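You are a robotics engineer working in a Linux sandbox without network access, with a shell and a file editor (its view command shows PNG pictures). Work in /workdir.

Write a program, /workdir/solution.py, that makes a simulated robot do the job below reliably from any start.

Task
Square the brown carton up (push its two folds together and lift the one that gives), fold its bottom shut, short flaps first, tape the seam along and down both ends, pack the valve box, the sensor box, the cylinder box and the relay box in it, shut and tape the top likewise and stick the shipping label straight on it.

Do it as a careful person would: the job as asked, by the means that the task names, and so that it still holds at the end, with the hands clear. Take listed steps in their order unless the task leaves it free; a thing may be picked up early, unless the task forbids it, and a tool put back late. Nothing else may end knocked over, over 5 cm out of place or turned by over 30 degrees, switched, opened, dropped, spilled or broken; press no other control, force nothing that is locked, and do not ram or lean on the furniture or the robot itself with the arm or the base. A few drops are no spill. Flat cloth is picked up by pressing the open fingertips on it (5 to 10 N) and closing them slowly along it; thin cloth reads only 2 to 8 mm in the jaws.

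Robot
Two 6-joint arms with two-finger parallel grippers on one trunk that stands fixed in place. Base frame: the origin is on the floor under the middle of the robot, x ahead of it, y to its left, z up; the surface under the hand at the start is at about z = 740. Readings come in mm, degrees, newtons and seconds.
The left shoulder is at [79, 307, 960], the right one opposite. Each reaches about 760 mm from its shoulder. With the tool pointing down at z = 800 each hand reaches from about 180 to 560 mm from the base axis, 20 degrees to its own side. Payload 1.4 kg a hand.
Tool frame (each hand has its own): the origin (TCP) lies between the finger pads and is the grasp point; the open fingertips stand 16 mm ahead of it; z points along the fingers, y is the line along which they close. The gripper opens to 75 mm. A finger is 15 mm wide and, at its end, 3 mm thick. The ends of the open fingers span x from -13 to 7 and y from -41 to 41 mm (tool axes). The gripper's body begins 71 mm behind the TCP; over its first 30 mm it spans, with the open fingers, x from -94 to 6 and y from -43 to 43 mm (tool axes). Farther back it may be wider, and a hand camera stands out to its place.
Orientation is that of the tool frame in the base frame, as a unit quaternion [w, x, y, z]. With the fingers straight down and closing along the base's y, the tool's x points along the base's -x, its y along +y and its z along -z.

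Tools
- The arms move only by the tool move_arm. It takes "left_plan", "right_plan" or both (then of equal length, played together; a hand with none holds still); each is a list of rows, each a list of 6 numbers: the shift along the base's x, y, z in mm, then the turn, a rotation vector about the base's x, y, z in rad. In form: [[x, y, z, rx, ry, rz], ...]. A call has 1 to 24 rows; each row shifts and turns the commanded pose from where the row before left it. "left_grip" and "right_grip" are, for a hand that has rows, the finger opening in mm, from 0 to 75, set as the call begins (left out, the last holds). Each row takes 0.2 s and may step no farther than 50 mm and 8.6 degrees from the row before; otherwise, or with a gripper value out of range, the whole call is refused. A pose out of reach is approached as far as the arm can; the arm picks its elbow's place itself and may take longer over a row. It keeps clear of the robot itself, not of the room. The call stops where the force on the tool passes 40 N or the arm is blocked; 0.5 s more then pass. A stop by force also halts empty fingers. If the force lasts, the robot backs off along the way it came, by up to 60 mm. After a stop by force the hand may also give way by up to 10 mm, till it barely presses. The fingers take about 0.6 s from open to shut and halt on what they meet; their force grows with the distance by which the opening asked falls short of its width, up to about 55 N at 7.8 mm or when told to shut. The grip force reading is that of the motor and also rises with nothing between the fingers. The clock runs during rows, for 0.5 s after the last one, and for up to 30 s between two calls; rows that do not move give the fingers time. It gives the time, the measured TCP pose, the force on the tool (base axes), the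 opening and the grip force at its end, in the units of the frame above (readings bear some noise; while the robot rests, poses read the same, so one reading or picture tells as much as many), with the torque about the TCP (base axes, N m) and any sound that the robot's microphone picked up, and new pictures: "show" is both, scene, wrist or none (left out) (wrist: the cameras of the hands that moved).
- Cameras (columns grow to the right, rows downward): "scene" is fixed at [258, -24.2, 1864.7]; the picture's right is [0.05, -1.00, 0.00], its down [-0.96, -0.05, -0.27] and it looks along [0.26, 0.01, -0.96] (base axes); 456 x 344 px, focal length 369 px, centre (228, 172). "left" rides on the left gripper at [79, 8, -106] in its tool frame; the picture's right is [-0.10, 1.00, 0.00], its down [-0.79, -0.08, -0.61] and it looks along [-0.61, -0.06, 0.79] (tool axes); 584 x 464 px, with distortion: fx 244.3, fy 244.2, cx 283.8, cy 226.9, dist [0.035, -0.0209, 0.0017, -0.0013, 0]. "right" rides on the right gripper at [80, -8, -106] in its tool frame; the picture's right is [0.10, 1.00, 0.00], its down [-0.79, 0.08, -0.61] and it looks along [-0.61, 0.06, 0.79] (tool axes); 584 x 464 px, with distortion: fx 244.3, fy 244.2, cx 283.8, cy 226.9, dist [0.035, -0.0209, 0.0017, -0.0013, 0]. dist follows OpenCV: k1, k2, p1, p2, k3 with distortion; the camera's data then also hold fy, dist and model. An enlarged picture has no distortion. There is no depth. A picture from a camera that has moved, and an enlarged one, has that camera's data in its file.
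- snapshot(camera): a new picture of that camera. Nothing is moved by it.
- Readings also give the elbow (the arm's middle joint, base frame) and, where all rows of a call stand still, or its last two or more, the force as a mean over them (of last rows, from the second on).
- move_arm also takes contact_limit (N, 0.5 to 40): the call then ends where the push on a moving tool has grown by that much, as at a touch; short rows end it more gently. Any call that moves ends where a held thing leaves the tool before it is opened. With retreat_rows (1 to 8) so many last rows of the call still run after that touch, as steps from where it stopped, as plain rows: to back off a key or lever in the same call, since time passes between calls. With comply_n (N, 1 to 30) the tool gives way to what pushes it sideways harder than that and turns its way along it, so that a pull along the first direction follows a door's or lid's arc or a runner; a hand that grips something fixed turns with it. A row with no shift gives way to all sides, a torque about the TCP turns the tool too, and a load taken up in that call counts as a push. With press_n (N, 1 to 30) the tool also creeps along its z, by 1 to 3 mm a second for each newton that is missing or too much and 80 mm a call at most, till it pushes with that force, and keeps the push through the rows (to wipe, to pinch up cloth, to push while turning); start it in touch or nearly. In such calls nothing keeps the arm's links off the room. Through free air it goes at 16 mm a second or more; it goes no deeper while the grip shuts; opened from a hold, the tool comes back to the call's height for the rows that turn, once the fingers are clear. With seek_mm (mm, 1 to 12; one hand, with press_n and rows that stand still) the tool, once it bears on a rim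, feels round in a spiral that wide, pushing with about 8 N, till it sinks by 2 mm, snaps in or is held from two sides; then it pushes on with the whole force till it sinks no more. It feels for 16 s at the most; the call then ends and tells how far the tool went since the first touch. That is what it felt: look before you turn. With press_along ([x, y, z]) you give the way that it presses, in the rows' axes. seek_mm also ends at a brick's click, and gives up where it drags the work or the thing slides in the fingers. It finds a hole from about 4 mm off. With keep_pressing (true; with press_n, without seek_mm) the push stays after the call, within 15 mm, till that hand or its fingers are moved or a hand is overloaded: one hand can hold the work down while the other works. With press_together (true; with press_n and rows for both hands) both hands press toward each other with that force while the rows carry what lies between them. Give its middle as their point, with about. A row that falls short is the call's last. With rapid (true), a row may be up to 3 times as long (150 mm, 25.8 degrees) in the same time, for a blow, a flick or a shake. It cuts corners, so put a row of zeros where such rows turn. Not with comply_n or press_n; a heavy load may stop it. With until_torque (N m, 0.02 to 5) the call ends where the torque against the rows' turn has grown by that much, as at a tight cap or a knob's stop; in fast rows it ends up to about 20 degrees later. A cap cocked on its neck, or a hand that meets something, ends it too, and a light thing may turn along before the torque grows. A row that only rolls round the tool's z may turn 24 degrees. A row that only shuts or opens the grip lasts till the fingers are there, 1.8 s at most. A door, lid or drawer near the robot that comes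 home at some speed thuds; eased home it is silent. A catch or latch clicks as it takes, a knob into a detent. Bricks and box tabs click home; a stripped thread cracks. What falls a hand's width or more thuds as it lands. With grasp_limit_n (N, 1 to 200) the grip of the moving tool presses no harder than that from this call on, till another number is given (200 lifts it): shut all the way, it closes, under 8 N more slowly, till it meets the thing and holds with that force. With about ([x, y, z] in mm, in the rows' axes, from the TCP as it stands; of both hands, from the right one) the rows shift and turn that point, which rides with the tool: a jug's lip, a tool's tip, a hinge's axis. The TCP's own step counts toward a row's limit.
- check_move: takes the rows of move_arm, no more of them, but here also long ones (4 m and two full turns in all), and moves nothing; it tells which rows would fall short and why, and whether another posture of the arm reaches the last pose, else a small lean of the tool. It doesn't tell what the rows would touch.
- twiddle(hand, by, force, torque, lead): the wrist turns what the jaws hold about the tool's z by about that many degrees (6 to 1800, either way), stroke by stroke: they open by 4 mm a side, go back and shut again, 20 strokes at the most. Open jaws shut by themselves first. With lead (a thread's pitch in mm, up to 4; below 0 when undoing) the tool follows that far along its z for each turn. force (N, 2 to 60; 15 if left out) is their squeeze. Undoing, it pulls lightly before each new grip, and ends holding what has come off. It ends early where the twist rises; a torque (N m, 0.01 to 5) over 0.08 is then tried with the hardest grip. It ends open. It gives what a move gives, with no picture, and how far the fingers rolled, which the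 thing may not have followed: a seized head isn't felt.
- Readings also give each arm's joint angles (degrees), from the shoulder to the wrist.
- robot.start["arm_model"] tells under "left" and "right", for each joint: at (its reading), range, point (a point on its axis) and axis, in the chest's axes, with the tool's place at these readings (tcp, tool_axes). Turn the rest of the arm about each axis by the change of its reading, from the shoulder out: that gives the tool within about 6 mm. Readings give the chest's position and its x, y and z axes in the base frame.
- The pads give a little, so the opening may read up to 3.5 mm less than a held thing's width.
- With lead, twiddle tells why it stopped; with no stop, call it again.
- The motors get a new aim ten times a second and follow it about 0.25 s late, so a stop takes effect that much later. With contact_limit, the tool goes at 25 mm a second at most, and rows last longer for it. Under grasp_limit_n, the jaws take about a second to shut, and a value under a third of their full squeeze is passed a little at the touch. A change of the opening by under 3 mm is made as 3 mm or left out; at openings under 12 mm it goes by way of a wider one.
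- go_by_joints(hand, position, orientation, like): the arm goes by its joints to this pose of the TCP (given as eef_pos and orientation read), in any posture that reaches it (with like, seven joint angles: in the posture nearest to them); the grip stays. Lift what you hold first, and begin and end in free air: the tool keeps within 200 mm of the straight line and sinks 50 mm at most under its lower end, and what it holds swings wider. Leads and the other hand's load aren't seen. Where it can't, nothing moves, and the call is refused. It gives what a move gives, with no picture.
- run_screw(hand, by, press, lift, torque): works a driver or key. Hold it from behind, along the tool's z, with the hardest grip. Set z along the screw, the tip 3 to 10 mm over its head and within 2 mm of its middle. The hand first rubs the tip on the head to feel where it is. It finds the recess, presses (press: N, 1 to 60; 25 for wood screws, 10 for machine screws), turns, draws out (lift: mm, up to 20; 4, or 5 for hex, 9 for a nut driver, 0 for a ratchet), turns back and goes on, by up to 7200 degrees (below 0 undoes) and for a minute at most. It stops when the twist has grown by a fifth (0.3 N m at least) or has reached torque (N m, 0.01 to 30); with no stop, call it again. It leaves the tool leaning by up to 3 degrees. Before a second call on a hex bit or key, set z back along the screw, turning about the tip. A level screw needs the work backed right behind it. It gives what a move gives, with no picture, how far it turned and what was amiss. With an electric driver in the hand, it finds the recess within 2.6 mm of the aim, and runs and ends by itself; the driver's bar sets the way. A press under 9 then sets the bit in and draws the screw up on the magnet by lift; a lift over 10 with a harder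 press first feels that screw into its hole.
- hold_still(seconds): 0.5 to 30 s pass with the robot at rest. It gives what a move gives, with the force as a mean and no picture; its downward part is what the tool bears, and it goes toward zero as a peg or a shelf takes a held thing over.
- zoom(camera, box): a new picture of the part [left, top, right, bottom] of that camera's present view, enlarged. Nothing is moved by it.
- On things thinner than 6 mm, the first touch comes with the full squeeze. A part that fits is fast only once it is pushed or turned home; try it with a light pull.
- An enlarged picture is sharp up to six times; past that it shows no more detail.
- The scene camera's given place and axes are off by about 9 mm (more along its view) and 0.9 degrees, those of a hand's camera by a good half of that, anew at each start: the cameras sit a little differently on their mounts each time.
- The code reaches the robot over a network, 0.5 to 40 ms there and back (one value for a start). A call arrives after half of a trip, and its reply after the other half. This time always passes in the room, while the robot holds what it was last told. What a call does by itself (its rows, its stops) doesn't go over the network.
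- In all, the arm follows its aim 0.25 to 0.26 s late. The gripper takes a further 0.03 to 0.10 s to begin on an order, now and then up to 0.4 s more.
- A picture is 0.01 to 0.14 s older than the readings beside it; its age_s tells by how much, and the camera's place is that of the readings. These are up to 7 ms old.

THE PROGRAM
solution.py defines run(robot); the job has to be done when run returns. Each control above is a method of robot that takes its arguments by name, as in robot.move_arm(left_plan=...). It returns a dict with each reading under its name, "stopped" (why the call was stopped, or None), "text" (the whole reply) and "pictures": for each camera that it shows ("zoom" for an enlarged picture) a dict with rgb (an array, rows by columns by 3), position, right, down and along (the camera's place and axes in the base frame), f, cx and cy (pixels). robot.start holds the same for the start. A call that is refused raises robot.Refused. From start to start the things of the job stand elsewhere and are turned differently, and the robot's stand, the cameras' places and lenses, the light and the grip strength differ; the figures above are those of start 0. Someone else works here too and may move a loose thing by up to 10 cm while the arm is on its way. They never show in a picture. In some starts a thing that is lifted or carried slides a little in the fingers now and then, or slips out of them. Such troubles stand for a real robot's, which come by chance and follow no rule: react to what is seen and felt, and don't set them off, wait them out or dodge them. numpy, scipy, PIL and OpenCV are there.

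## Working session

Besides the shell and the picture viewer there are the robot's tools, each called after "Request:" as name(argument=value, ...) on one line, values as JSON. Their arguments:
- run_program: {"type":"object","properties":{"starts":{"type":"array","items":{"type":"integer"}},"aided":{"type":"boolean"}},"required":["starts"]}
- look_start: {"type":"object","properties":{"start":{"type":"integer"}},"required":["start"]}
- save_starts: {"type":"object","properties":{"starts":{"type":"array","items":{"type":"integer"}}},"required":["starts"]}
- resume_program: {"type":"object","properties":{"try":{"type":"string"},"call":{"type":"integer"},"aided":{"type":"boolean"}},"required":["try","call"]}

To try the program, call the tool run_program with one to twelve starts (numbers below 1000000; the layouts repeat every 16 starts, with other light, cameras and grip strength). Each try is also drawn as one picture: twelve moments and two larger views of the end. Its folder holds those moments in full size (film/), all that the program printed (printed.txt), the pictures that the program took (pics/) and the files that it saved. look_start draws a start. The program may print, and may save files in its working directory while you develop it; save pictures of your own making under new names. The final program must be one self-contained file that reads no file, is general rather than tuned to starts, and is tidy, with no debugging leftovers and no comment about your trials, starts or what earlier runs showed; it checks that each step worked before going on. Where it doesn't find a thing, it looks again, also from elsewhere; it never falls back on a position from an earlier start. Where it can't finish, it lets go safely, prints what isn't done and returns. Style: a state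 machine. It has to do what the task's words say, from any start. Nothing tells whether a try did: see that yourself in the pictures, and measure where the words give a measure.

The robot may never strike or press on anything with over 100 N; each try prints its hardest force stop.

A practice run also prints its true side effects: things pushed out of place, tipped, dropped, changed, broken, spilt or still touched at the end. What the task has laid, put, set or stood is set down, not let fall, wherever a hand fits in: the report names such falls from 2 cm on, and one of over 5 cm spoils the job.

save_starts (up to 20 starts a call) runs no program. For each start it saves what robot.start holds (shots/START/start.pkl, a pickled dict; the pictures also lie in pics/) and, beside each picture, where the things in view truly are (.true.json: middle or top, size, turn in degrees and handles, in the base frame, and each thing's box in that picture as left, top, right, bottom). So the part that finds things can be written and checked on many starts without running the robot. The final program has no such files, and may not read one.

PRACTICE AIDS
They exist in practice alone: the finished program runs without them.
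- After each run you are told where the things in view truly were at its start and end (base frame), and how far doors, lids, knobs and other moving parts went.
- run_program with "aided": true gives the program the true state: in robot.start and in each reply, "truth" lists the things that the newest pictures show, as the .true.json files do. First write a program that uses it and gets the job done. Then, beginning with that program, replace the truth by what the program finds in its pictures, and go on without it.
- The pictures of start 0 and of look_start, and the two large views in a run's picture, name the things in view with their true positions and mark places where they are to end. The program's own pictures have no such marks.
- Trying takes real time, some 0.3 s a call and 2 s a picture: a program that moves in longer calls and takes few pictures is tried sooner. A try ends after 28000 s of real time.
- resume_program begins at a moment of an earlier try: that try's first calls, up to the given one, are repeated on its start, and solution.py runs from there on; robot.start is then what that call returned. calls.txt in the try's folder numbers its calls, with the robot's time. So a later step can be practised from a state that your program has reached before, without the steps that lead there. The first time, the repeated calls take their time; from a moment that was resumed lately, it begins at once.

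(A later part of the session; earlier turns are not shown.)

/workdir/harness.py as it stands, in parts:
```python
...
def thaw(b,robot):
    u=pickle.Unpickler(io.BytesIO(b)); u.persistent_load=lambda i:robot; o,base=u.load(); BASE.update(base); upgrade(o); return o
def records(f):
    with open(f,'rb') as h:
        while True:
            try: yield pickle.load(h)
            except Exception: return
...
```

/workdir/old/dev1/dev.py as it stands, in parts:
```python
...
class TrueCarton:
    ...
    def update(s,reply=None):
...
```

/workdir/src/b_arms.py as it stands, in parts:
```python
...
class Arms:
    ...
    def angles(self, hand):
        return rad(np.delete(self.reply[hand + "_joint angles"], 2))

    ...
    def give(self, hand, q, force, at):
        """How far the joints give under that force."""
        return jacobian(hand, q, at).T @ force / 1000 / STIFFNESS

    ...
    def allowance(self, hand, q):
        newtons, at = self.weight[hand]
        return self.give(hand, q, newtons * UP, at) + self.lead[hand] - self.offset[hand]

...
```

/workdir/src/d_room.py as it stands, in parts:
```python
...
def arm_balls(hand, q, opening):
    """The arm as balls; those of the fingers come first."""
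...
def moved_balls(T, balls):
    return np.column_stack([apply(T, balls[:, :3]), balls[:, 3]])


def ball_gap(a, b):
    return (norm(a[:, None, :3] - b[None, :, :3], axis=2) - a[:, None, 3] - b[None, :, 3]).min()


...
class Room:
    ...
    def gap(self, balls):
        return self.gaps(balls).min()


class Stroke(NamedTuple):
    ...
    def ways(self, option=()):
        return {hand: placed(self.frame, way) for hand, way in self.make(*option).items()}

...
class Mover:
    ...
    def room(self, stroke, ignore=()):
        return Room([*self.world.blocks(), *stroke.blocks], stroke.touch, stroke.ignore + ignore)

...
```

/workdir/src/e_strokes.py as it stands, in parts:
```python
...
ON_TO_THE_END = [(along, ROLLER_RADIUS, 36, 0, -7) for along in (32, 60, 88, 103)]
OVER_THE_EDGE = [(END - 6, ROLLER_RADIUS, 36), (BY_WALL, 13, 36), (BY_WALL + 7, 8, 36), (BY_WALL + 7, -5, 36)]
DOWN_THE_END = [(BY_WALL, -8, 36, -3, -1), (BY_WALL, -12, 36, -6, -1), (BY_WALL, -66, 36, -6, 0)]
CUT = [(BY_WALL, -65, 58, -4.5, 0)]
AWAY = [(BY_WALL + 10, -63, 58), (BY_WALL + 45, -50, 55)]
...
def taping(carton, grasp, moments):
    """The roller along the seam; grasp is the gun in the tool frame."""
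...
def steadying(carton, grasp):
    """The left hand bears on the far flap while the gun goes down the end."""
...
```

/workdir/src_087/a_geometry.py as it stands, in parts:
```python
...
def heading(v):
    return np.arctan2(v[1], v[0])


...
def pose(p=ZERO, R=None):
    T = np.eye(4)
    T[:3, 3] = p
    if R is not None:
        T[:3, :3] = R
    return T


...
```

```bash
cd /workdir && cat > meet.py <<'E'
from harness import *
import sys
def told(A,h,g):
    q=ik(h,g.pose)[0]; return q, q+A.give(h,q,g.force,g.at)+A.allowance(h,q)
def gaps(j,opt):
    A=j.arms; L=steadying(j.carton,j.gun.grasp).ways(opt)['left'][-1]; ql,cl=told(A,'left',L); rows=[]
    for g in taping(j.carton,j.gun.grasp,ON_TO_THE_END+OVER_THE_EDGE+DOWN_THE_END+CUT+AWAY).ways()['right']:
        qr,cr=told(A,'right',g); r=[]
        for a,b in ((ql,qr),(cl,cr),(A.angles('left')*0+ql-A.offset['left'],cr)):
            x,y=arm_balls('left',a,30),arm_balls('right',b,22); D=norm(x[:,None,:3]-y[None,:,:3],axis=2)-x[:,None,3]-y[None,:,3]
            r.append((D.min(),np.unravel_index(D.argmin(),D.shape)))
        rows.append(r)
    return rows
if __name__=='__main__':
  for run in sorted(sum([glob.glob(f'/workdir/runs/{r}_start*') for r in sys.argv[1:]],[])):
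    want=False
    for k,n,d in records(run+'/rec.pkl'):
        if k in('look','state') and want and not (k=='look' and d['hands']==['left']):
            j=thaw(d['job'],None); rows=gaps(j,j.chosen); want=False
            print(run[-11:],n,j.chosen,*[ '|'+' '.join('%d'%r[i][0] for r in rows[:5])+' min %d %s'%min((r[i][0],tuple(map(int,r[i][1]))) for r in rows) for i in range(3)])
        if k=='look' and d['state']=='tape' and d['hands']==['left'] and thaw(d['job'],None).arms.goal['right'].force.any(): want=True
E
./py meet.py 091
```

```text
091_start16 208 [55, 62, 140, 25] |49 47 34 27 26 min 19 (38, 8) |51 36 28 19 24 min 10 (38, 8) |45 42 30 25 25 min 14 (38, 8)
091_start16 298 [40, 62, 130, 25] |63 52 40 32 31 min 24 (38, 8) |57 49 34 28 35 min 27 (38, 8) |59 48 34 27 31 min 22 (38, 8)
091_start20 219 [40, 62, 130, 25] |70 65 52 45 43 min 36 (38, 8) |70 61 48 42 46 min 36 (38, 8) |60 60 47 39 41 min 31 (38, 8)
091_start20 506 [40, 50, 140, 25] |53 57 47 41 38 min 27 (38, 17) |61 47 38 31 23 min 14 (38, 17) |47 57 46 40 31 min 19 (38, 17)
091_start22 230 [40, 62, 130, 25] |66 77 68 60 58 min 51 (38, 8) |85 77 64 59 60 min 53 (36, 1) |75 77 66 59 58 min 50 (38, 8)
091_start22 530 [55, 62, 130, 25] |61 48 32 26 25 min 17 (38, 17) |56 40 26 22 21 min 19 (38, 8) |60 45 29 23 20 min 16 (38, 8)
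091_start23 203 [40, 62, 130, 25] |68 68 58 50 48 min 40 (38, 8) |77 68 56 49 53 min 42 (36, 1) |59 68 56 48 50 min 39 (38, 8)
091_start23 532 [40, 62, 140, 25] |53 60 49 44 41 min 29 (38, 17) |68 58 47 40 27 min 22 (38, 8) |45 63 53 48 33 min 25 (38, 17)
091_start24 215 [40, 62, 130, 25] |74 90 80 73 71 min 64 (38, 8) |101 94 81 76 72 min 65 (36, 1) |86 95 83 76 73 min 66 (38, 8)
091_start24 572 [40, 62, 130, 25] |73 81 68 63 62 min 55 (38, 17) |93 79 69 66 59 min 56 (36, 10) |84 85 73 67 57 min 56 (38, 8)
091_start25 209 [40, 62, 130, 25] |71 83 72 65 63 min 57 (38, 8) |92 85 71 66 66 min 59 (36, 10) |72 87 73 66 64 min 56 (38, 8)
091_start25 497 [40, 62, 130, 25] |69 61 48 43 41 min 36 (38, 17) |76 59 47 43 37 min 37 (38, 8) |67 64 50 45 36 min 33 (38, 17)
091_start26 312 [40, 62, 130, 25] |76 71 58 52 50 min 44 (38, 8) |75 67 53 48 52 min 45 (38, 8) |75 68 54 47 49 min 41 (38, 8)
091_start26 624 [55, 62, 130, 25] |61 46 32 26 24 min 17 (38, 17) |52 34 22 19 17 min 17 (38, 8) |56 39 26 21 16 min 14 (38, 8)
091_start28 202 [40, 62, 130, 25] |70 87 79 72 70 min 62 (38, 8) |96 89 78 73 73 min 65 (36, 1) |79 90 79 73 72 min 65 (38, 8)
091_start28 519 [40, 50, 130, 25] |61 70 56 50 49 min 41 (38, 17) |78 65 54 50 46 min 45 (38, 8) |76 71 58 53 47 min 43 (38, 17)
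091_start29 204 [40, 62, 130, 25] |71 68 57 49 47 min 39 (38, 8) |82 73 59 54 54 min 44 (36, 1) |79 71 57 50 52 min 43 (38, 8)
091_start30 184 [40, 62, 130, 25] |71 66 51 44 43 min 36 (38, 8) |73 62 48 43 44 min 35 (36, 1) |65 62 47 40 42 min 33 (38, 8)
091_start30 484 [40, 62, 140, 25] |54 54 45 36 33 min 22 (38, 17) |59 50 34 28 19 min 15 (38, 8) |48 55 44 36 24 min 16 (38, 17)
```

```bash
cd /workdir && cat > meet2.py <<'E'
from meet import *
def D(j,upto=None,mode=0):
    A=j.arms; L=steadying(j.carton,j.gun.grasp).ways(j.chosen)['left'][-1]; ql,cl=told(A,'left',L); out=[]
    pairs=[told(A,'right',g) for g in taping(j.carton,j.gun.grasp,(ON_TO_THE_END+OVER_THE_EDGE+DOWN_THE_END+CUT+AWAY)[:upto]).ways()['right']]
    BASE.update(NOMINAL_BASE)
    for qr,cr in pairs:
        x,y=arm_balls('left',cl if mode==0 else ql-A.offset['left'],30),arm_balls('right',cr,22); out.append(norm(x[:,None,:3]-y[None,:,:3],axis=2)-x[:,None,3]-y[None,:,3])
    return np.min(out,axis=0)
jobs=[]
for run in sorted(sum([glob.glob(f'/workdir/runs/{r}_start*') for r in sys.argv[1:]],[])):
    want=False
    for k,n,d in records(run+'/rec.pkl'):
        if k in('look','state') and want and not (k=='look' and d['hands']==['left']): jobs.append((run[-11:],n,d['job'])); want=False
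        if k=='look' and d['state']=='tape' and d['hands']==['left'] and thaw(d['job'],None).arms.goal['right'].force.any(): want=True
for mode in (0,1):
    bad=[D(thaw(b,None),3,mode) for r,n,b in jobs if (r,n)==('091_start16',208)][0]
    good=np.min([D(thaw(b,None),None,mode) for r,n,b in jobs if (r,n)!=('091_start16',208)],axis=0)
    print(mode,[(int(a),int(b),int(bad[a,b]),int(good[a,b])) for a,b in sorted(zip(*np.where((bad<good+6)&(bad<80))),key=lambda p:bad[p])][:20])
E
./py meet2.py 091; grep -l "meet the other arm" runs/0[6-9]*/log.txt | xargs grep -H -A1 "meet the other arm" | cut -c1-230 | sed 's/  */ /g' | tail -20
```

```text
0 [(36, 8, 16, 37), (36, 17, 20, 34), (38, 23, 25, 32), (36, 23, 35, 57), (36, 22, 40, 56), (36, 7, 45, 50), (36, 16, 48, 47), (37, 8, 50, 67), (35, 8, 54, 73), (37, 17, 56, 66), (35, 5, 58, 67), (38, 24, 59, 56), (38, 31, 59, 72), (39, 23, 59, 63), (36, 21, 59, 72), (35, 17, 60, 75), (36, 24, 60, 78), (34, 1, 61, 58), (35, 14, 61, 66), (36, 20, 63, 67)]
1 [(36, 8, 21, 30), (36, 17, 22, 30), (38, 23, 32, 27), (30, 9, 34, 40), (30, 10, 35, 42), (36, 23, 35, 51), (36, 22, 37, 51), (30, 0, 43, 49), (30, 1, 44, 51), (30, 11, 49, 54), (35, 17, 49, 72), (35, 8, 50, 73), (38, 31, 52, 65), (30, 12, 52, 60), (37, 8, 53, 64), (36, 7, 54, 48), (30, 2, 56, 62), (37, 17, 57, 64), (30, 3, 59, 67), (36, 24, 60, 74)]
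runs/085_start12/log.txt: [49] !move_arm: left hand out of reach, approached as far as the arm can: row 19 (row 19: the arm would meet the other arm; short by 27.0 mm and 4.0 degrees)
runs/085_start12/log.txt- [49] approach t110 L lag[0. 0. 0.] F[-0. 0. 0.] g0.0 | (374,-268,819) y92 roll90 sq92 
--
runs/085_start12/log.txt: [60] !move_arm: left hand out of reach, approached as far as the arm can: row 18 (row 18: the arm would meet the other arm; short by 9.0 mm and 1.0 degrees)
runs/085_start12/log.txt- [60] approach t123 L lag[0. 0. 0.] F[ 0. -0. -0.] g0.0 | (374,-268,819) y92 roll90 sq92 
--
runs/085_start12/log.txt: [71] !move_arm: left hand out of reach, approached as far as the arm can: row 22 (row 22: the arm would meet the other arm; short by 13.0 mm and 2.0 degrees)
runs/085_start12/log.txt- [71] approach t138 L lag[0. 0. 0.] F[0. 0. 0.] g0.0 | (374,-268,819) y92 roll90 sq92 
--
runs/085_start12/log.txt: [82] !move_arm: left hand out of reach, approached as far as the arm can: row 18 (row 18: the arm would meet the other arm; short by 22.0 mm and 2.0 degrees)
runs/085_start12/log.txt- [82] approach t151 L lag[0. 0. 0.] F[ 0. -0. -0.] g0.0 | (374,-268,819) y92 roll90 sq92 
--
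runs/090_start16/log.txt: [202] !move_arm: right hand out of reach, approached as far as the arm can: row 3 (row 3: the arm would meet the other arm; short by 5.0 mm and 0.0 degrees)
runs/090_start16/log.txt- [202] tape t307 R lag[0. 0. 0.] F[ 1. 1. -5.] g21.8 roller goal[51. 5. 12.] true[53. 35. 15.] 
--
runs/090_start18/log.txt: [568] !move_arm: right hand out of reach, approached as far as the arm can: row 6 (row 6: the arm would meet the other arm; short by 5.0 mm and 1.0 degrees)
runs/090_start18/log.txt- [568] tape t822 R lag[0. 0. 0.] F[ 1. 1. -4.] g21.9 roller goal[125. -0. 12.] true[127. -4. 12.] 
--
runs/091_start16/log.txt: [204] !move_arm: right hand out of reach, approached as far as the arm can: row 2 (row 2: the arm would meet the other arm; short by 8.0 mm and 0.0 degrees) | heard: rip
runs/091_start16/log.txt- [204] tape t316 R lag[0. 0. 0.] F[ 1. 1. -4.] g21.8 roller goal[64. 2. 11.] true[58. 2. 13.] 
```

```bash
cd /workdir && cat why.py; cat > meet3.py <<'E'
from meet2 import *
sys.stdout.flush()
for r,n,b in jobs:
    j=thaw(b,None); d=D(j); 
    print(r,n,j.chosen,say(j.carton)[:22],'spot',j.taping_spot[:2,3],'%.0f'%deg(heading(j.taping_spot[:3,0])),'36:',int(d[36].min()),'38:',int(d[38].min()),'35:',int(d[35].min()),'30:',int(d[30].min()), 'rest',int(np.delete(d,[36,38,35,30],0).min()))
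E
sed -i 's/^for mode in (0,1):/for mode in (0,1) if __name__=="__main__" else ():/' meet2.py; ./py meet3.py 090 091
```

```text
from dry import *
def limit(j,st,ignore=LOOSE):
    """best slack of a stroke and what limits it"""
    room=j.mover.room(st,ignore); b=-1e9; bo=None
    for _,*o in st.options:
        s=j.mover.slack(st,o,room,b)
        if s>b: b,bo=s,o
    W=st.ways(bo); c=[]
    for k in range(max(map(len,W.values()))):
        both=[]
        for h,w in W.items():
            q,m=ik(h,w[min(k,len(w)-1)].pose); c.append((2*deg(m),f'{h[0]}{k}:J{np.minimum(q-Q_LOW,Q_HIGH-q).argmin()+1 if np.minimum(q-Q_LOW,Q_HIGH-q).min()<=m+1e-6 else "reach"}'))
            B=st.balls(h,q); both.append(B); g=block_gaps(room.poses,room.halves,B); g[room.touched,:18]=np.inf; i,n=np.unravel_index(g.argmin(),g.shape); c.append((g.min(),f'{h[0]}{k}:b{n}-{room.names[i]}'))
        both+=list(st.rest)
        if len(both)==2:
            a,d=both; g=norm(a[:,None,:3]-d[None,:,:3],axis=2)-a[:,None,3]-d[None,:,3]-10; i,n=np.unravel_index(g.argmin(),g.shape); c.append((g.min(),f'{k}:b{i}-b{n}'))
    return f'{b:.0f}({min(c)[1]})'
def job(n):
    w=world(n); A=FakeArms(); A.world=w; return Job(A,w,FakeEyes(w,A))
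S=lambda x,y,a: pose(vec(x,y,740),rz(rad(a)))
090_start16 206 [85, 62, 130, 25] (438,-153,867) y128 ro spot [ 450. -150.] 128 36: 9 38: -6 35: 50 30: 51 rest 28
090_start16 272 [40, 62, 130, 25] (437,-154,867) y128 ro spot [ 450. -150.] 128 36: 32 38: 16 35: 61 30: 87 rest 49
090_start16 599 [70, 62, 130, 25] (448,-154,793) y125 ro spot [ 450. -150.] 128 36: 39 38: 11 35: 66 30: 59 rest 28
090_start17 196 [40, 62, 130, 25] (438,-153,867) y130 ro spot [ 450. -150.] 128 36: 38 38: 42 35: 72 30: 97 rest 72
090_start17 522 [55, 62, 140, 25] (449,-154,793) y124 ro spot [ 450. -150.] 128 36: 26 38: 14 35: 44 30: 66 rest 37
090_start18 185 [40, 62, 130, 25] (436,-154,867) y130 ro spot [ 450. -150.] 128 36: 37 38: 40 35: 66 30: 97 rest 71
090_start18 507 [40, 62, 140, 25] (451,-157,793) y125 ro spot [ 450. -150.] 128 36: 20 38: 7 35: 40 30: 82 rest 32
090_start18 572 [40, 62, 140, 25] (451,-157,793) y125 ro spot [ 450. -150.] 128 36: 18 38: 7 35: 40 30: 87 rest 33
090_start18 649 [55, 62, 130, 25] (447,-154,792) y125 ro spot [ 450. -150.] 128 36: 23 38: 19 35: 56 30: 82 rest 34
090_start19 211 [40, 62, 130, 25] (422,-160,867) y131 ro spot [ 430. -150.] 128 36: 49 38: 53 35: 76 30: 96 rest 81
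090_start19 541 [40, 62, 130, 25] (430,-157,793) y125 ro spot [ 430. -150.] 128 36: 27 38: 21 35: 64 30: 90 rest 32
090_start20 211 [40, 62, 130, 25] (429,-184,867) y129 ro spot [ 430. -170.] 128 36: 44 38: 48 35: 74 30: 95 rest 79
090_start20 530 [55, 50, 140, 25] (428,-174,793) y123 ro spot [ 430. -170.] 128 36: 23 38: 3 35: 50 30: 55 rest 32
090_start21 185 [40, 62, 130, 25] (440,-158,867) y131 ro spot [ 450. -150.] 131 36: 54 38: 55 35: 85 30: 98 rest 86
090_start21 511 [40, 62, 130, 25] (451,-157,793) y128 ro spot [ 450. -150.] 131 36: 44 38: 37 35: 79 30: 91 rest 53
090_start23 199 [40, 62, 130, 25] (471,-135,867) y132 ro spot [ 470. -130.] 131 36: 29 38: 33 35: 62 30: 91 rest 64
090_start23 258 [40, 62, 130, 25] (478,-135,867) y136 ro spot [ 470. -130.] 131 36: 40 38: 48 35: 69 30: 91 rest 75
090_start23 317 [40, 62, 130, 25] (479,-134,867) y137 ro spot [ 470. -130.] 131 36: 44 38: 52 35: 72 30: 92 rest 79
090_start24 268 [40, 62, 130, 25] (452,-155,867) y134 ro spot [ 450. -150.] 131 36: 55 38: 59 35: 82 30: 98 rest 90
090_start27 207 [55, 62, 130, 25] (440,-156,867) y128 ro spot [ 450. -150.] 128 36: 46 38: 35 35: 73 30: 78 rest 67
090_start27 519 [40, 50, 140, 25] (446,-153,793) y124 ro spot [ 450. -150.] 128 36: 34 38: 9 35: 51 30: 61 rest 28
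090_start31 196 [40, 62, 130, 25] (436,-154,867) y129 ro spot [ 450. -150.] 128 36: 34 38: 32 35: 74 30: 112 rest 67
090_start31 546 [40, 62, 140, 25] (447,-155,793) y125 ro spot [ 450. -150.] 128 36: 21 38: 21 35: 49 30: 95 rest 29
091_start16 208 [55, 62, 140, 25] (439,-154,867) y127 ro spot [ 450. -150.] 128 36: 14 38: 0 35: 54 30: 63 rest 35
091_start16 298 [40, 62, 130, 25] (454,-150,867) y130 ro spot [ 450. -150.] 128 36: 33 38: 14 35: 60 30: 83 rest 48
091_start20 219 [40, 62, 130, 25] (422,-184,867) y126 ro spot [ 430. -170.] 128 36: 33 38: 35 35: 67 30: 93 rest 68
091_start20 506 [40, 50, 140, 25] (428,-177,793) y124 ro spot [ 430. -170.] 128 36: 32 38: 11 35: 47 30: 72 rest 37
091_start22 230 [40, 62, 130, 25] (419,-182,867) y129 ro spot [ 430. -170.] 128 36: 57 38: 59 35: 85 30: 101 rest 91
091_start22 530 [55, 62, 130, 25] (431,-171,793) y124 ro spot [ 430. -170.] 128 36: 49 38: 23 35: 79 30: 83 rest 44
091_start23 203 [40, 62, 130, 25] (465,-143,867) y133 ro spot [ 470. -130.] 131 36: 35 38: 38 35: 66 30: 90 rest 70
091_start23 532 [40, 62, 140, 25] (473,-137,793) y129 ro spot [ 470. -130.] 131 36: 27 38: 13 35: 47 30: 77 rest 41
091_start24 215 [40, 62, 130, 25] (444,-159,867) y133 ro spot [ 450. -150.] 131 36: 57 38: 60 35: 83 30: 99 rest 91
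091_start24 572 [40, 62, 130, 25] (459,-142,793) y132 ro spot [ 450. -150.] 131 36: 46 38: 48 35: 76 30: 94 rest 65
091_start25 209 [40, 62, 130, 25] (440,-161,867) y132 ro spot [ 450. -150.] 131 36: 55 38: 57 35: 84 30: 89 rest 89
091_start25 497 [40, 62, 130, 25] (450,-157,793) y127 ro spot [ 450. -150.] 131 36: 38 38: 34 35: 71 30: 76 rest 48
091_start26 312 [40, 62, 130, 25] (456,-149,867) y132 ro spot [ 450. -150.] 128 36: 53 38: 42 35: 80 30: 100 rest 77
091_start26 624 [55, 62, 130, 25] (445,-159,793) y125 ro spot [ 450. -150.] 128 36: 36 38: 12 35: 65 30: 74 rest 29
091_start28 202 [40, 62, 130, 25] (417,-205,867) y128 ro spot [ 430. -190.] 128 36: 50 38: 51 35: 73 30: 94 rest 85
091_start28 519 [40, 50, 130, 25] (430,-193,793) y125 ro spot [ 430. -190.] 128 36: 37 38: 27 35: 60 30: 79 rest 52
091_start29 204 [40, 62, 130, 25] (440,-160,867) y129 ro spot [ 450. -150.] 131 36: 38 38: 41 35: 73 30: 104 rest 73
091_start30 184 [40, 62, 130, 25] (438,-155,867) y129 ro spot [ 450. -150.] 128 36: 33 38: 34 35: 68 30: 94 rest 67
091_start30 484 [40, 62, 140, 25] (450,-153,793) y125 ro spot [ 450. -150.] 128 36: 27 38: 13 35: 47 30: 74 rest 33
```

```bash
cd /workdir && cat > meet4.py <<'E'
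from meet2 import *
import e_strokes as S
for r,n,b in jobs:
    if (r,n) not in (('091_start16',208),('090_start18',572),('090_start16',206),('090_start31',546),('091_start25',497)): continue
    j=thaw(b,None); A=j.arms; st=steadying(j.carton,j.gun.grasp); room=j.mover.room(st)
    tp=taping(j.carton,j.gun.grasp,ON_TO_THE_END+OVER_THE_EDGE+DOWN_THE_END+CUT+AWAY); W=tp.ways()['right']
    gun=np.vstack([moved_balls(g.pose,tp.load) for g in W]); arm=np.vstack([arm_balls('right',told(A,'right',g)[0],22) for g in W]); carm=np.vstack([arm_balls('right',told(A,'right',g)[1],22) for g in W])
    rows=[]
    for o in itertools.product((10,25,40,55,70,85),(40,50,62,70),(110,120,130,140,150),(-15,5,25,45)):
        way=st.ways(o)['left']; m=min(ik('left',g.pose)[1] for g in way)
        if m<0: continue
        q,c=told(A,'left',way[-1]); B=arm_balls('left',q,30); C=arm_balls('left',c,30); B0=arm_balls('left',ik('left',way[0].pose)[0],30)
        v=(2*deg(m),min(ball_gap(B,gun),ball_gap(B0,gun))-10,min(ball_gap(B,arm),ball_gap(B0,arm))-10,ball_gap(C[36:37],carm)-20,room.gap(B))
        rows.append((min(v),o,np.round(v).astype(int).tolist()))
    rows.sort(reverse=True); print(r,n,say(j.carton)[:20],j.chosen,[x[2] for x in rows if list(x[1])==j.chosen])
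    for x in rows[:5]: print('    ',x[1:])
E
./py meet4.py 090 091
```

```text
090_start16 206 (438,-153,867) y128  [85, 62, 130, 25] [[55, 8, 1, 0, 60]]
     ((40, 70, 120, 45), [6, 15, 4, 14, 50])
     ((55, 70, 120, 45), [17, 14, 2, 18, 52])
     ((25, 70, 120, 25), [9, 10, 2, 12, 50])
     ((85, 62, 110, -15), [2, 9, 4, 24, 53])
     ((85, 62, 130, 25), [55, 8, 1, 0, 60])
090_start18 572 (451,-157,793) y125  [40, 62, 140, 25] [[25, 6, 18, 12, 59]]
     ((85, 62, 130, 45), [37, 12, 27, 26, 58])
     ((85, 70, 130, 45), [39, 12, 30, 26, 57])
     ((70, 62, 140, 45), [54, 10, 17, 26, 60])
     ((85, 62, 140, 45), [59, 10, 15, 33, 61])
     ((70, 70, 140, 45), [51, 10, 26, 23, 57])
090_start31 546 (447,-155,793) y125  [40, 62, 140, 25] [[29, 6, 12, -4, 24]]
     ((85, 62, 140, 45), [61, 10, 10, 17, 37])
     ((85, 70, 140, 45), [48, 10, 20, 13, 29])
     ((70, 62, 140, 45), [57, 10, 11, 10, 35])
     ((85, 62, 130, 45), [40, 12, 20, 9, 33])
     ((85, 70, 130, 45), [38, 11, 23, 8, 26])
091_start16 208 (439,-154,867) y127  [55, 62, 140, 25] [[18, 5, 9, 7, 60]]
     ((70, 70, 120, 45), [19, 14, 20, 31, 52])
     ((85, 70, 120, 45), [26, 14, 18, 37, 53])
     ((85, 62, 120, 45), [22, 15, 14, 34, 54])
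     ((70, 62, 120, 45), [14, 15, 17, 28, 52])
     ((55, 62, 120, 25), [15, 11, 16, 26, 52])
091_start25 497 (450,-157,793) y127  [40, 62, 130, 25] [[34, 7, 26, 22, 23]]
     ((85, 70, 120, 45), [13, 14, 35, 31, 29])
     ((70, 62, 130, 45), [40, 12, 33, 35, 38])
     ((85, 62, 130, 45), [45, 12, 32, 42, 46])
     ((85, 62, 120, 45), [13, 12, 36, 28, 37])
     ((70, 70, 130, 45), [41, 12, 35, 34, 30])
```

```bash
cd /workdir && cat > meet5.py <<'E'
from meet2 import *
opts=list(itertools.product((40,55,70),(62,68),(120,130,140),(25,35,45))); T={o:[] for o in opts}
for r,n,b in jobs:
    if (r,n)==('090_start16',206): continue
    j=thaw(b,None); A=j.arms; st=steadying(j.carton,j.gun.grasp); room=j.mover.room(st)
    tp=taping(j.carton,j.gun.grasp,ON_TO_THE_END+OVER_THE_EDGE+DOWN_THE_END+CUT+AWAY); W=tp.ways()['right']
    nom=lambda h,B: moved_balls(pose(NOMINAL_BASE[h]-BASE[h]),B)
    gun=np.vstack([moved_balls(g.pose,tp.load) for g in W]); arm=np.vstack([arm_balls('right',told(A,'right',g)[0],22) for g in W]); carm=nom('right',np.vstack([arm_balls('right',told(A,'right',g)[1],22) for g in W]))
    for o in opts:
        way=st.ways(o)['left']; m=min(ik('left',g.pose)[1] for g in way)
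        q,c=told(A,'left',way[-1]); B=arm_balls('left',q,30); C=nom('left',arm_balls('left',c,30)); B0=arm_balls('left',ik('left',way[0].pose)[0],30)
        T[o].append((2*deg(m),min(ball_gap(B,gun),ball_gap(B0,gun))-10,min(ball_gap(B,arm),ball_gap(B0,arm))-10,ball_gap(C[36:37],carm)-20,room.gap(B),-norm(fk('left',q+A.give('left',q,way[-1].force,TIP))[:3,3]-fk('left',q)[:3,3])))
for o in opts:
    v=np.array(T[o]); 
    if np.percentile(v[:,0],30)>0: print(o,v.min(0).round().astype(int),np.median(v,0).round().astype(int))
E
./py meet5.py 090 091 | sed 's/  */ /g'
```

```text
(40, 62, 130, 25) [ 21 -16 -1 -7 -13 -110] [ 34 8 25 15 57 -108]
(40, 62, 130, 35) [ 16 -16 -1 -8 -11 -109] [ 34 9 26 15 57 -106]
(40, 62, 130, 45) [ 11 -17 0 -9 -6 -108] [ 31 9 26 15 56 -105]
(40, 62, 140, 25) [ 0 4 2 -6 -12 -119] [ 14 6 27 18 61 -113]
(40, 62, 140, 35) [ 21 1 1 -4 -10 -116] [ 35 8 25 18 60 -111]
(40, 62, 140, 45) [ 41 -1 0 -3 -6 -114] [ 48 11 18 18 60 -109]
(40, 68, 130, 25) [ 18 -14 1 -6 -18 -108] [ 33 8 28 16 52 -105]
(40, 68, 130, 35) [ 22 -14 1 -6 -19 -107] [ 39 10 28 17 54 -104]
(40, 68, 130, 45) [ 17 -14 1 -7 -15 -106] [ 37 11 28 17 56 -103]
(40, 68, 140, 35) [ 10 -1 1 -4 -16 -113] [ 23 8 27 18 55 -106]
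(40, 68, 140, 45) [ 30 -3 1 -4 -14 -111] [ 43 10 25 18 59 -105]
(55, 62, 130, 25) [ 29 -10 2 -1 -13 -107] [ 39 8 29 22 59 -104]
(55, 62, 130, 35) [ 24 -12 2 -2 -11 -105] [ 40 10 29 21 58 -103]
(55, 62, 130, 45) [ 20 -13 1 -3 -6 -104] [ 37 12 28 19 58 -101]
(55, 62, 140, 25) [ 2 5 9 -5 -13 -115] [ 16 5 32 24 61 -109]
(55, 62, 140, 35) [ 22 7 8 -4 -10 -112] [ 37 7 23 24 61 -107]
(55, 62, 140, 45) [ 42 9 6 -3 -6 -110] [ 52 10 16 23 61 -105]
(55, 68, 120, 25) [ -32 -4 7 1 -22 -104] [ 17 11 33 23 51 -102]
(55, 68, 130, 25) [ 19 -9 3 0 -18 -104] [ 37 8 31 22 54 -101]
(55, 68, 130, 35) [ 29 -10 4 0 -19 -103] [ 43 10 31 22 55 -100]
(55, 68, 130, 45) [ 25 -10 3 -1 -14 -102] [ 43 12 31 21 58 -99]
(55, 68, 140, 25) [ -10 5 8 -3 -18 -111] [ 5 5 32 23 60 -104]
(55, 68, 140, 35) [ 11 7 7 -1 -16 -109] [ 25 7 29 23 57 -103]
(55, 68, 140, 45) [ 31 7 6 0 -15 -107] [ 45 9 22 24 60 -101]
(70, 62, 120, 25) [ -21 -3 10 -2 -13 -102] [ 22 11 37 23 55 -99]
(70, 62, 120, 35) [ -27 -4 9 -2 -11 -100] [ 16 13 35 22 54 -98]
(70, 62, 130, 25) [ 33 -1 6 6 -13 -103] [ 43 8 32 29 59 -101]
(70, 62, 130, 35) [ 31 -4 5 5 -10 -102] [ 46 10 32 28 59 -99]
(70, 62, 130, 45) [ 28 -6 4 3 -6 -101] [ 43 12 30 26 59 -98]
(70, 62, 140, 25) [ 3 6 14 -4 -13 -111] [ 18 6 29 27 62 -105]
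(70, 62, 140, 35) [ 23 8 15 -2 -10 -109] [ 39 8 20 28 62 -103]
(70, 62, 140, 45) [ 44 10 10 -1 -5 -107] [ 55 10 14 29 62 -101]
(70, 68, 120, 25) [ -23 0 12 5 -22 -103] [ 25 11 38 26 52 -99]
(70, 68, 120, 35) [ -29 -1 10 4 -19 -101] [ 21 12 36 25 53 -98]
(70, 68, 120, 45) [ -33 -2 9 2 -14 -100] [ 16 15 35 25 53 -97]
(70, 68, 130, 25) [ 22 -1 7 7 -20 -101] [ 41 8 34 29 58 -98]
(70, 68, 130, 35) [ 34 -3 7 6 -20 -100] [ 46 10 34 28 56 -97]
(70, 68, 130, 45) [ 31 -5 6 5 -14 -99] [ 46 12 34 27 59 -96]
(70, 68, 140, 25) [ -8 6 15 -2 -18 -107] [ 7 6 35 28 61 -100]
(70, 68, 140, 35) [ 12 8 14 0 -20 -105] [ 27 8 27 29 61 -99]
(70, 68, 140, 45) [ 33 10 13 1 -15 -103] [ 48 10 21 29 60 -97]
```

```bash
cd /workdir && W=200 ./ctx 091_start16 7 1 3; echo ------; W=215 ./ctx 091_start16 42 3 4
```

```text
== [384] pack t594 wall812 pics98
 [386] approach t602 L lag[1 -1 1] F[0 -1 3] g55.6 R lag[1 2 -2] F[0 0 0] g67.8 | (422,-235,792) y109 roll0 sq87 lb90 rb90 fb90 bb90
 search sensor box 0.22 None
 reconsider sensor box 0.23 same [40 18 14]
 refuted sensor box 7/49
 search sensor box 0.22 None
 [389] look r cpu1.4 sensor box (388,13,754) y150 MISSING err [-5 79.4 0] [0 0 1] 0/0;
!! pack: the sensor box is not where it was
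 [390] back_off t605 L lag[1 0 1] F[0 -1 2] g55.6 R lag[2 2 2] F[0 0 0] g67.8 
------
 [532] approach t806 R lag[2 1 0] F[0 0 0] g0.0 | (419,-240,792) y107 roll0 sq87 lb97 rb92 fb90 bb90 lt100 rt56
 refuted feeder 30/60
 search feeder 0.07 None
 [535] look r cpu0.9 carton (423,-238,793) y107 roll0 sq88 lb97 rb92 fb90 bb90 lt94 rt57 err [3.9 1.7 0.3] [-0.1 -0.1 0] 299/299;
 [536] nudge t810 R lag[4 -3 3] F[0 -1 -4] g0.0 | (424,-249,792) y106 roll0 sq87 lb90 rb90 fb90 bb90 lt100 rt106
 [537] nudge t812 R lag[4 3 2] F[0 0 -7] g0.0 | (424,-249,792) y106 roll0 sq87 lb90 rb90 fb90 bb90 lt100 rt93
 [538] nudge t814 R lag[2 2 0] F[0 0 0] g0.0 | (424,-249,792) y107 roll0 sq87 lb90 rb92 fb90 bb90 lt83 rt57
 [539] grip t816 R lag[1 1 0] F[0 0 1] g75.0 
 [542] look r cpu0.5 carton (428,-247,792) y106 roll0 sq88 lb97 rb92 fb90 bb90 lt94 rt57 err [4.4 1.9 0] [0.2 0.2 -0.1] 282/282;
 packed cylinder box True [4 0 -80] true [1 4 -82] y1 tilt0
== [542] crease t816 wall1076 pics139
 [543] approach t818 R lag[3 0 0] F[0 0 2] g0.0 | (424,-249,792) y106 roll0 sq87 lb97 rb92 fb90 bb90 lt83 rt57
 [546] look r cpu0.5 carton (428,-247,793) y106 roll0 sq88 lb97 rb92 fb90 bb90 lt94 rt57 err [4.5 1.9 0.7] [0.1 0.1 -0.1] 292/292;
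 [547] nudge t822 R lag[4 -1 2] F[0 0 -4] g0.0 | (428,-259,792) y107 roll0 sq87 lb90 rb90 fb90 bb90 lt83 rt107
 [548] nudge t824 R lag[4 2 1] F[0 0 -6] g0.0 | (427,-258,792) y106 roll0 sq87 lb90 rb90 fb90 bb90 lt83 rt93
 [549] nudge t826 R lag[3 1 2] F[0 0 1] g0.0 | (427,-258,792) y106 roll0 sq87 lb90 rb92 fb90 bb90 lt82 rt58
 [550] grip t827 R lag[1 1 2] F[0 0 0] g75.0 
 [553] look r cpu0.5 carton (431,-255,793) y106 roll0 sq88 lb97 rb92 fb90 bb90 lt94 rt57 bt2 err [4.1 3.1 0.4] [0.1 -0.2 -0.1] 275/280;
 packed cylinder box False [33 0 -80] true [24 6 -82] y1 tilt3
== [553] crease t828 wall1091 pics143
 [554] approach t831 R lag[4 0 2] F[0 0 2] g66.0 | (427,-258,792) y106 roll0 sq87 lb97 rb90 fb90 bb90 lt82 rt58
 [557] look r cpu0.5 carton (431,-256,793) y106 roll0 sq88 lb97 rb92 fb90 bb90 lt94 rt57 err [4.2 1.8 0.3] [0.3 -0.1 -0.3] 418/418;
 [558] crease t835 R lag[6 -3 -5] F[0 -1 -1] g66.0 | (427,-258,792) y106 roll0 sq87 lb97 rb90 fb90 bb90 lt82 rt128
 [559] grip t836 R lag[7 2 -3] F[1 0 0] g7.0 | (428,-256,792) y105 roll0 sq87 lb97 rb90 fb90 bb90 lt82 rt172
 [560] crease t840 R lag[6 7 -4] F[1 1 1] g7.0 | (445,-154,792) y126 roll0 sq87 lb97 rb90 fb90 bb90 lt82 rt172
 [561] grip t841 R lag[6 6 -5] F[1 1 1] g60.0 | (445,-154,792) y126 roll0 sq87 lb97 rb90 fb90 bb90 lt82 rt137
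 [562] crease t843 R lag[3 0 3] F[0 0 2] g60.0 | (445,-154,792) y126 roll0 sq87 lb97 rb90 fb90 bb90 lt82 rt101
== [562] fold_long_flaps t843 wall1111 pics145
 [563] approach t846 R lag[3 2 2] F[1 1 -3] g0.0 
 [564] approach t849 L lag[1 -2 -2] F[0 0 0] g0.0 | (445,-154,792) y126 roll0 sq87 lb97 rb92 fb90 bb90 lt82 rt101
 [568] look lr cpu0.8 carton (450,-152,792) y126 roll0 sq88 lb97 rb92 fb90 bb90 lt94 rt93 err [4.6 2.1 -0.1] [0 0.2 -0.2] 490/496;
 [569] fold t852 L lag[0 -2 4] F[-1 1 1] g0.0 R lag[4 1 2] F[1 1 -2] g0.0 
 [570] push t853 L lag[-6 -4 3] F[-3 -3 -2] g0.0 R lag[-1 0 0] F[3 2 -1] g0.0 N3.5 got8 lever64 | (443,-156,794) y126 roll-1 sq88 lb97 rb92 fb90 bb90 lt82 rt101 ft2 bt5
 [571] push t854 L lag[-8 -4 2] F[-4 -3 -2] g0.0 R lag[1 -1 0] F[3 2 -1] g0.0 N4.3 got14 lever64 | (443,-157,794) y126 roll-1 sq88 lb97 rb92 fb90 bb90 lt82 rt101 ft6 bt7
 [572] push t855 L lag[-10 -7 3] F[-5 -5 -4] g0.0 R lag[0 0 -1] F[4 3 -1] g0.0 N5.3 got17 lever61 | (440,-158,792) y127 roll0 sq88 lb97 rb92 fb90 bb90 lt82 rt101 ft8 bt8
 [573] push t856 L lag[-10 -6 2] F[-6 -5 -4] g0.0 R lag[0 0 0] F[4 3 -1] g0.0 N6.6 got21 lever62 | (440,-159,792) y127 roll0 sq88 lb97 rb92 fb90 bb90 lt82 rt101 ft9 bt9
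 [574] push t856 L lag[-11 -6 -1] F[-6 -6 -5] g0.0 R lag[0 0 -1] F[5 4 -2] g0.0 N7.9 got22 lever63 | (440,-159,792) y127 roll0 sq88 lb97 rb92 fb90 bb90 lt82 rt101 ft10 bt10
 [575] push t857 L lag[-11 -6 0] F[-8 -6 -5] g0.0 R lag[0 0 0] F[6 4 -1] g0.0 N9.3 got24 lever62 | (440,-159,792) y127 roll0 sq88 lb97 rb92 fb90 bb90 lt82 rt101 ft11 bt11
 [576] push t858 L lag[-10 -4 -2] F[-9 -6 -6] g0.0 R lag[0 -1 0] F[6 4 0] g0.0 N10.7 got27 lever63 | (439,-160,792) y126 roll0 sq89 lb97 rb92 fb90 bb90 lt83 rt101 ft14 bt14
 [577] push t858 L lag[-9 -2 -3] F[-9 -7 -7] g0.0 R lag[0 0 0] F[7 5 -2] g0.0 N12.0 got31 lever64 | (439,-160,792) y126 roll0 sq89 lb97 rb92 fb90 bb90 lt83 rt101 ft17 bt15
 [578] !move_arm: stopped in row 1 (left hand): the arm was blocked (hand on something outside); the commanded pose is now the measured one
 [578] push t860 L lag[0 0 0] F[0 0 0] g0.0 R lag[0 0 0] F[0 0 0] g0.0 N12.5 got19 lever63 | (439,-161,792) y126 roll0 sq90 lb97 rb92 fb90 bb90 lt84 rt101 ft12 bt3
!! fold_long_flaps: the arm was stopped (stopped in row 1 (left hand): the arm was blocked (hand on something outside); the commanded pose is now the measured one)
 [579] back_off t860 L lag[1 1 0] F[0 0 0] g0.0 R lag[-1 0 0] F[0 0 0] g0.0 | (439,-161,792) y126 roll0 sq90 lb97 rb92 fb90 bb90 lt84 rt101 ft13 bt3
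 [580] back_off t862 L lag[17 1 13] F[3 0 -1] g0.0 | (438,-159,792) y128 roll0 sq90 lb90 rb92 fb90 bb90 lt84 rt100 ft8 bt4
 [582] back_off t864 R lag[-14 -6 -7] F[-3 -2 0] g0.0 | (438,-159,792) y128 roll0 sq90 lb97 rb92 fb90 bb90 lt84 rt100 ft8
```

```bash
cd /workdir && cat far.py | head -30; ./py far.py 091 | cut -c1-200
```

```text
"""far.py run-prefix...: the far long flap's pushes as N/got/true/lever"""
import re,glob,sys
for f in sorted(g for a in sys.argv[1:] for g in glob.glob(f'runs/{a}*/log.txt')):
    for sec in open(f).read().split('== ['):
        if '] fold_long_flaps ' in sec.split('\n')[0]:
            out=[]; tr='0'
            for l in sec.split('\n'):
                m=re.search(r'push t\d+ L.* N([\d.]+) got(\d+) lever(\d+)',l)
                if m:
                    t=re.search(r' bb(\d+)' if 'roll0' not in l and 'roll-0' not in l and 'roll1 ' not in l and 'roll-1 ' not in l else r' ft(\d+)',l); tr=t[1] if t else tr
                    out.append(f'{float(m[1]):.0f}/{m[2]}/{tr}/{m[3]}')
            if out: print(f[5:16],sec.split(']')[0],len(out),*out[-7:])
091_start16 130 11 7/31/20/62 8/45/36/65 9/50/41/59 10/60/53/57 10/72/67/50 11/91/91/62 10/93/91/59
091_start16 562 9 5/17/8/61 7/21/9/62 8/22/10/63 9/24/11/62 11/27/14/63 12/31/17/64 12/19/12/63
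091_start20 125 11 7/30/19/61 8/42/33/63 9/59/55/61 9/69/66/53 10/84/85/64 10/90/91/61 10/91/91/62
091_start20 426 11 8/29/21/63 9/45/42/66 9/64/63/62 8/66/66/52 10/84/86/69 10/90/90/62 10/91/90/63
091_start22 149 11 8/30/19/60 9/43/36/61 9/53/48/57 10/65/64/55 10/83/84/58 10/89/91/56 10/90/91/54
091_start22 445 11 8/33/24/60 8/45/39/60 9/56/51/59 9/67/63/54 10/81/80/58 10/90/90/53 10/91/90/54
091_start23 108 11 7/32/23/62 8/46/38/63 9/51/46/60 10/60/56/57 10/70/69/54 11/88/88/61 11/92/91/57
091_start23 447 10 6/24/16/58 8/34/27/60 8/51/48/59 8/59/54/55 9/77/77/59 9/92/91/59 9/92/91/58
091_start24 135 11 7/30/20/59 8/41/33/59 9/47/40/57 10/57/53/57 11/67/65/52 11/88/89/61 11/91/91/58
091_start24 446 10 7/17/5/61 8/21/8/61 9/24/11/62 11/27/14/62 12/32/19/62 12/56/52/76 12/102/24/94
091_start24 491 11 5/53/55/61 6/58/60/60 7/63/64/58 8/70/72/54 9/81/82/53 10/91/91/57 10/91/91/55
091_start25 129 11 8/30/19/60 8/40/32/61 9/51/46/59 10/65/64/54 10/84/84/58 10/90/91/57 10/91/91/58
091_start25 416 11 8/31/25/62 8/46/42/61 8/54/50/54 9/61/59/50 10/70/70/54 11/89/90/50 11/90/90/50
091_start26 131 10 6/25/14/59 7/28/16/60 9/35/24/60 10/50/45/61 10/69/68/60 10/88/91/60 9/89/91/58
091_start26 544 10 6/22/15/59 8/30/23/60 8/48/45/60 8/61/61/58 9/74/74/56 9/87/87/53 9/90/90/52
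091_start28 121 11 7/31/22/67 8/41/34/67 9/55/53/63 9/68/67/57 10/76/77/54 10/89/91/58 11/90/91/57
091_start28 440 10 7/21/15/59 8/31/26/59 8/49/48/64 8/74/75/69 7/81/83/59 8/89/90/56 9/90/90/56
091_start29 124 11 7/30/19/58 9/37/29/59 9/53/49/58 9/62/60/54 10/84/87/73 10/89/91/61 10/89/91/61
091_start30 103 11 7/32/21/63 8/44/39/63 9/59/56/59 9/70/72/57 9/82/85/57 10/90/91/57 10/91/91/56
091_start30 403 12 8/49/45/65 8/58/57/59 9/66/63/55 10/72/70/50 11/81/81/56 11/91/90/56 12/91/90/58
```

```bash
cd /workdir && ./lg 091_start24 400 452 | grep -v "search\|refuted" | sed 's/roll0 sq8. lb[0-9]* rb[0-9]* fb9. bb9.//' | cut -c1-150; echo; for r in runs/09[01]_start*; do echo -n "${r:5} "; grep "\] nudge" $r/log.txt | sed 's/.*| (\([0-9]*,-[0-9]*\).* lt\([0-9]*\) rt\([0-9]*\).*/\1:\2\/\3/' | tr '\n' ' ' | cut -c1-170; echo; done | grep -v '^$'
```

```text
 [400] fold t612 L lag[1 -1 6] F[0 0 1] g0.0 R lag[0 -3 -1] F[-1 -1 1] g0.0 | (441,-228,792) y110  lt66
 [401] approach t613 L lag[1 0 1] F[1 -1 -1] g0.0 R lag[0 -2 2] F[-1 -1 1] g0.0 | (441,-228,792) y110  lt66
 [405] look rl cpu0.8 carton (434,-228,793) y109  lt66 bt2 err [-7.9 0.5 0.3] [0.1 -0.2 -0.2] 409/433;
 [406] fold t616 R lag[2 -1 3] F[0 -1 1] g0.0 L lag[-1 0 -2] F[1 -2 -1] g0.0 | (441,-228,792) y110  lt66
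 [407] push t618 R lag[1 -1 2] F[-1 3 -1] g0.0 L lag[-2 2 -6] F[2 -4 -1] g0.0 N3.5 got16 lever66 | (441,-228,792) y110  lt66 rt15
 [408] push t618 R lag[-1 1 2] F[-2 3 -1] g0.0 L lag[-2 2 -6] F[2 -4 -1] g0.0 N3.5 got30 lever65 | (441,-228,792) y110  lt66 rt30
 [409] push t620 R lag[0 -1 2] F[-1 2 -2] g0.0 L lag[-2 2 -6] F[1 -3 -1] g0.0 N3.7 got45 lever63 | (441,-228,792) y110  lt66 rt45
 [410] push t620 R lag[1 -2 1] F[-1 1 -2] g0.0 L lag[-2 2 -6] F[1 -2 -1] g0.0 N3.8 got61 lever63 | (442,-228,792) y110  lt66 rt60
 [411] push t621 R lag[2 -3 -1] F[-1 0 -2] g0.0 L lag[-2 2 -5] F[1 -1 -1] g0.0 N3.8 got74 lever62 | (441,-228,792) y110  lt66 rt73
 [412] push t622 R lag[2 -3 -2] F[0 0 -3] g0.0 L lag[-1 1 -3] F[0 -1 -1] g0.0 N4.1 got84 lever60 | (441,-228,792) y110  lt66 rt84
 [413] push t623 R lag[2 -3 0] F[0 -1 -2] g0.0 L lag[-1 1 -3] F[0 -1 -1] g0.0 N4.7 got96 lever60 | (441,-228,792) y110  lt66 rt95
 [414] push t624 R lag[2 -1 2] F[0 -1 -3] g0.0 L lag[-1 1 -3] F[0 -1 -1] g0.0 N5.1 got110 lever58 | (441,-228,792) y110  lt66 rt108
 [415] push t625 R lag[5 3 8] F[0 -1 -3] g0.0 L lag[-1 1 -3] F[0 -1 -1] g0.0 N5.3 got117 lever57 | (441,-228,792) y110  lt66 rt114
 [416] fold t627 R lag[1 -1 0] F[0 -1 1] g0.0 L lag[2 -1 5] F[-1 1 2] g0.0 | (441,-228,792) y110  lt66 rt58
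== [416] crease t627 wall764 pics100
 [417] approach t630 L lag[0 2 1] F[0 1 -3] g0.0 R lag[1 -1 1] F[0 0 1] g0.0 | (441,-228,792) y110  lt66 rt58
 [418] approach t632 R lag[3 -1 3] F[0 0 2] g66.0 
 [421] look r cpu0.6 carton (433,-228,793) y109  lt65 rt58 err [-8 0.9 0.1] [0.3 0 -0.4] 331/334;
 [422] crease t636 R lag[0 6 -8] F[0 1 -4] g66.0 | (441,-228,792) y110  lt127 rt58
 [423] grip t637 R lag[0 0 -6] F[0 0 -4] g6.5 | (439,-231,792) y108  lt172 rt57
 [425] grip t641 R lag[0 1 -6] F[0 1 -3] g60.1 | (439,-231,792) y108  lt136 rt57
 [426] crease t643 R lag[-1 3 1] F[0 1 1] g60.1 | (439,-231,792) y108  lt99 rt57
== [426] crease t643 wall780 pics102
 [427] approach t645 R lag[1 -1 -1] F[0 0 1] g0.0 | (439,-231,792) y108  lt99 rt57
 [430] look r cpu0.8 carton (432,-229,793) y107  lt94 rt58 err [-7.5 1.5 0.3] [0.2 -0.1 -0.5] 318/320;
 [431] nudge t649 R lag[3 -5 1] F[0 -1 -5] g0.0 | (444,-241,792) y107  lt99 rt105
 [432] nudge t651 R lag[1 1 1] F[0 0 -6] g0.0 | (443,-239,792) y107  lt99 rt92
 [433] nudge t653 R lag[0 1 2] F[0 0 0] g0.0 | (443,-239,792) y107  lt82 rt58
 [434] grip t655 R lag[1 1 -1] F[0 0 -1] g74.9 
 [437] look r cpu0.6 carton (435,-235,793) y107  lt94 rt58 ft-2 err [-8.4 4.4 0.4] [0.1 -0.1 -0.2] 306/313;
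 packed cylinder box True [10 -5 -80] true [4 -9 -82] y0 tilt0
== [437] crease t656 wall797 pics106
 [438] approach t659 R lag[2 -2 2] F[0 0 0] g66.0 | (443,-239,792) y107  lt82 rt58
 [441] look r cpu0.6 carton (436,-236,793) y107  lt94 rt57 err [-6.9 3 0.7] [0.4 -0.3 0.3] 398/404;
 [442] crease t663 R lag[4 -8 -6] F[1 -1 -3] g66.0 | (443,-239,792) y107  lt82 rt124
 [443] grip t664 R lag[3 -3 -4] F[1 -1 -2] g6.8 | (444,-232,793) y105  lt82 rt172
 [444] crease t667 R lag[3 2 -5] F[0 0 -1] g6.8 | (459,-153,792) y128  lt82 rt172
 [445] grip t668 R lag[3 -3 -4] F[1 0 -1] g59.8 | (459,-152,792) y127  lt82 rt135
 [446] crease t670 R lag[1 -1 4] F[0 0 1] g59.8 | (459,-153,792) y128  lt82 rt100
== [446] fold_long_flaps t670 wall817 pics108
 [447] approach t675 L lag[-1 0 -7] F[1 -1 -1] g0.0 R lag[2 -2 0] F[-1 -2 4] g0.0 | (459,-153,792) y128  lt82 rt100
 [451] look lr cpu0.8 carton (452,-151,793) y127  lt94 rt93 err [-7.1 1.9 0.3] [0.1 0 -0.4] 475/481;
 [452] approach t678 L lag[-1 -1 -2] F[0 -1 -1] g0.0 R lag[2 -2 1] F[-1 -1 2] g0.0 

090_start16 432,-246:100/104 432,-246:100/95 432,-246:100/58 436,-255:100/101 436,-254:100/99 436,-254:100/58 440,-264:100/101 440,-264:100/100 440,-264:100/58 444,-274:100/101 444,-
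090_start17 441,-247:100/104 441,-247:100/95 441,-247:100/57 444,-257:100/102 444,-257:100/100 444,-257:100/57 448,-265:100/101 448,-265:100/100 448,-265:100/57 450,-272:100/101 450,
090_start18 438,-248:99/106 438,-247:99/96 438,-248:99/58 441,-256:99/104 441,-256:99/100 441,-256:99/58 444,-263:99/102 444,-263:99/101 444,-263:99/58 446,-272:99/105 446,-272:99/96
090_start19 440,-244:99/106 440,-244:99/95 440,-244:99/58 444,-255:99/101 444,-254:99/99 443,-255:99/58 447,-263:99/101 447,-263:99/100 447,-263:99/58 450,-272:99/106 450,-272:99/96 
090_start20 429,-242:100/102 429,-242:100/93 429,-242:100/57 433,-253:100/99 433,-252:100/98 433,-253:100/57 437,-261:100/99 437,-261:100/98 437,-261:100/57 442,-272:100/98 442,-272:
090_start21 436,-234:99/106 436,-234:99/96 436,-234:99/59 440,-242:99/101 440,-242:99/100 440,-242:99/59 444,-251:99/101 444,-251:99/100 443,-251:99/59 447,-259:99/101 447,-259:99/10
090_start23 456,-249:99/105 456,-249:99/94 456,-249:99/58 460,-257:99/101 460,-257:99/100 460,-257:99/58 464,-265:98/100 464,-265:98/99 464,-265:98/58 469,-275:98/100 469,-275:98/98 
090_start24 438,-240:99/109 438,-240:99/99 438,-240:99/60 442,-249:99/102 442,-249:99/100 442,-249:99/60 445,-256:99/103 445,-257:99/101 446,-257:99/60 449,-264:99/103 449,-264:99/10
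090_start27 420,-241:104/105 420,-241:104/94 420,-241:104/58 424,-251:104/100 424,-251:104/99 424,-251:104/58 
090_start31 434,-237:99/104 434,-237:99/95 433,-237:99/57 438,-246:99/99 438,-246:99/98 438,-246:99/57 443,-255:99/100 443,-255:99/99 443,-255:99/57 447,-265:99/100 447,-265:99/98 44
091_start16 424,-249:100/106 424,-249:100/93 424,-249:83/57 428,-259:83/107 427,-258:83/93 427,-258:82/58 
091_start20 423,-248:99/109 423,-248:99/93 423,-248:99/59 
091_start22 430,-248:98/108 431,-248:99/93 431,-247:89/59 
091_start23 469,-249:100/107 469,-249:100/94 469,-249:100/58 470,-252:100/110 471,-252:100/97 471,-252:100/60 
091_start24 444,-241:99/105 443,-239:99/92 443,-239:82/58 
091_start25 435,-242:99/109 435,-242:99/93 435,-242:99/60 
091_start26 429,-241:99/109 429,-241:99/94 429,-241:99/60 
091_start28 432,-243:100/107 432,-243:100/92 432,-243:92/58 
091_start29 
091_start30 435,-241:100/107 435,-241:100/93 435,-241:90/58 
```

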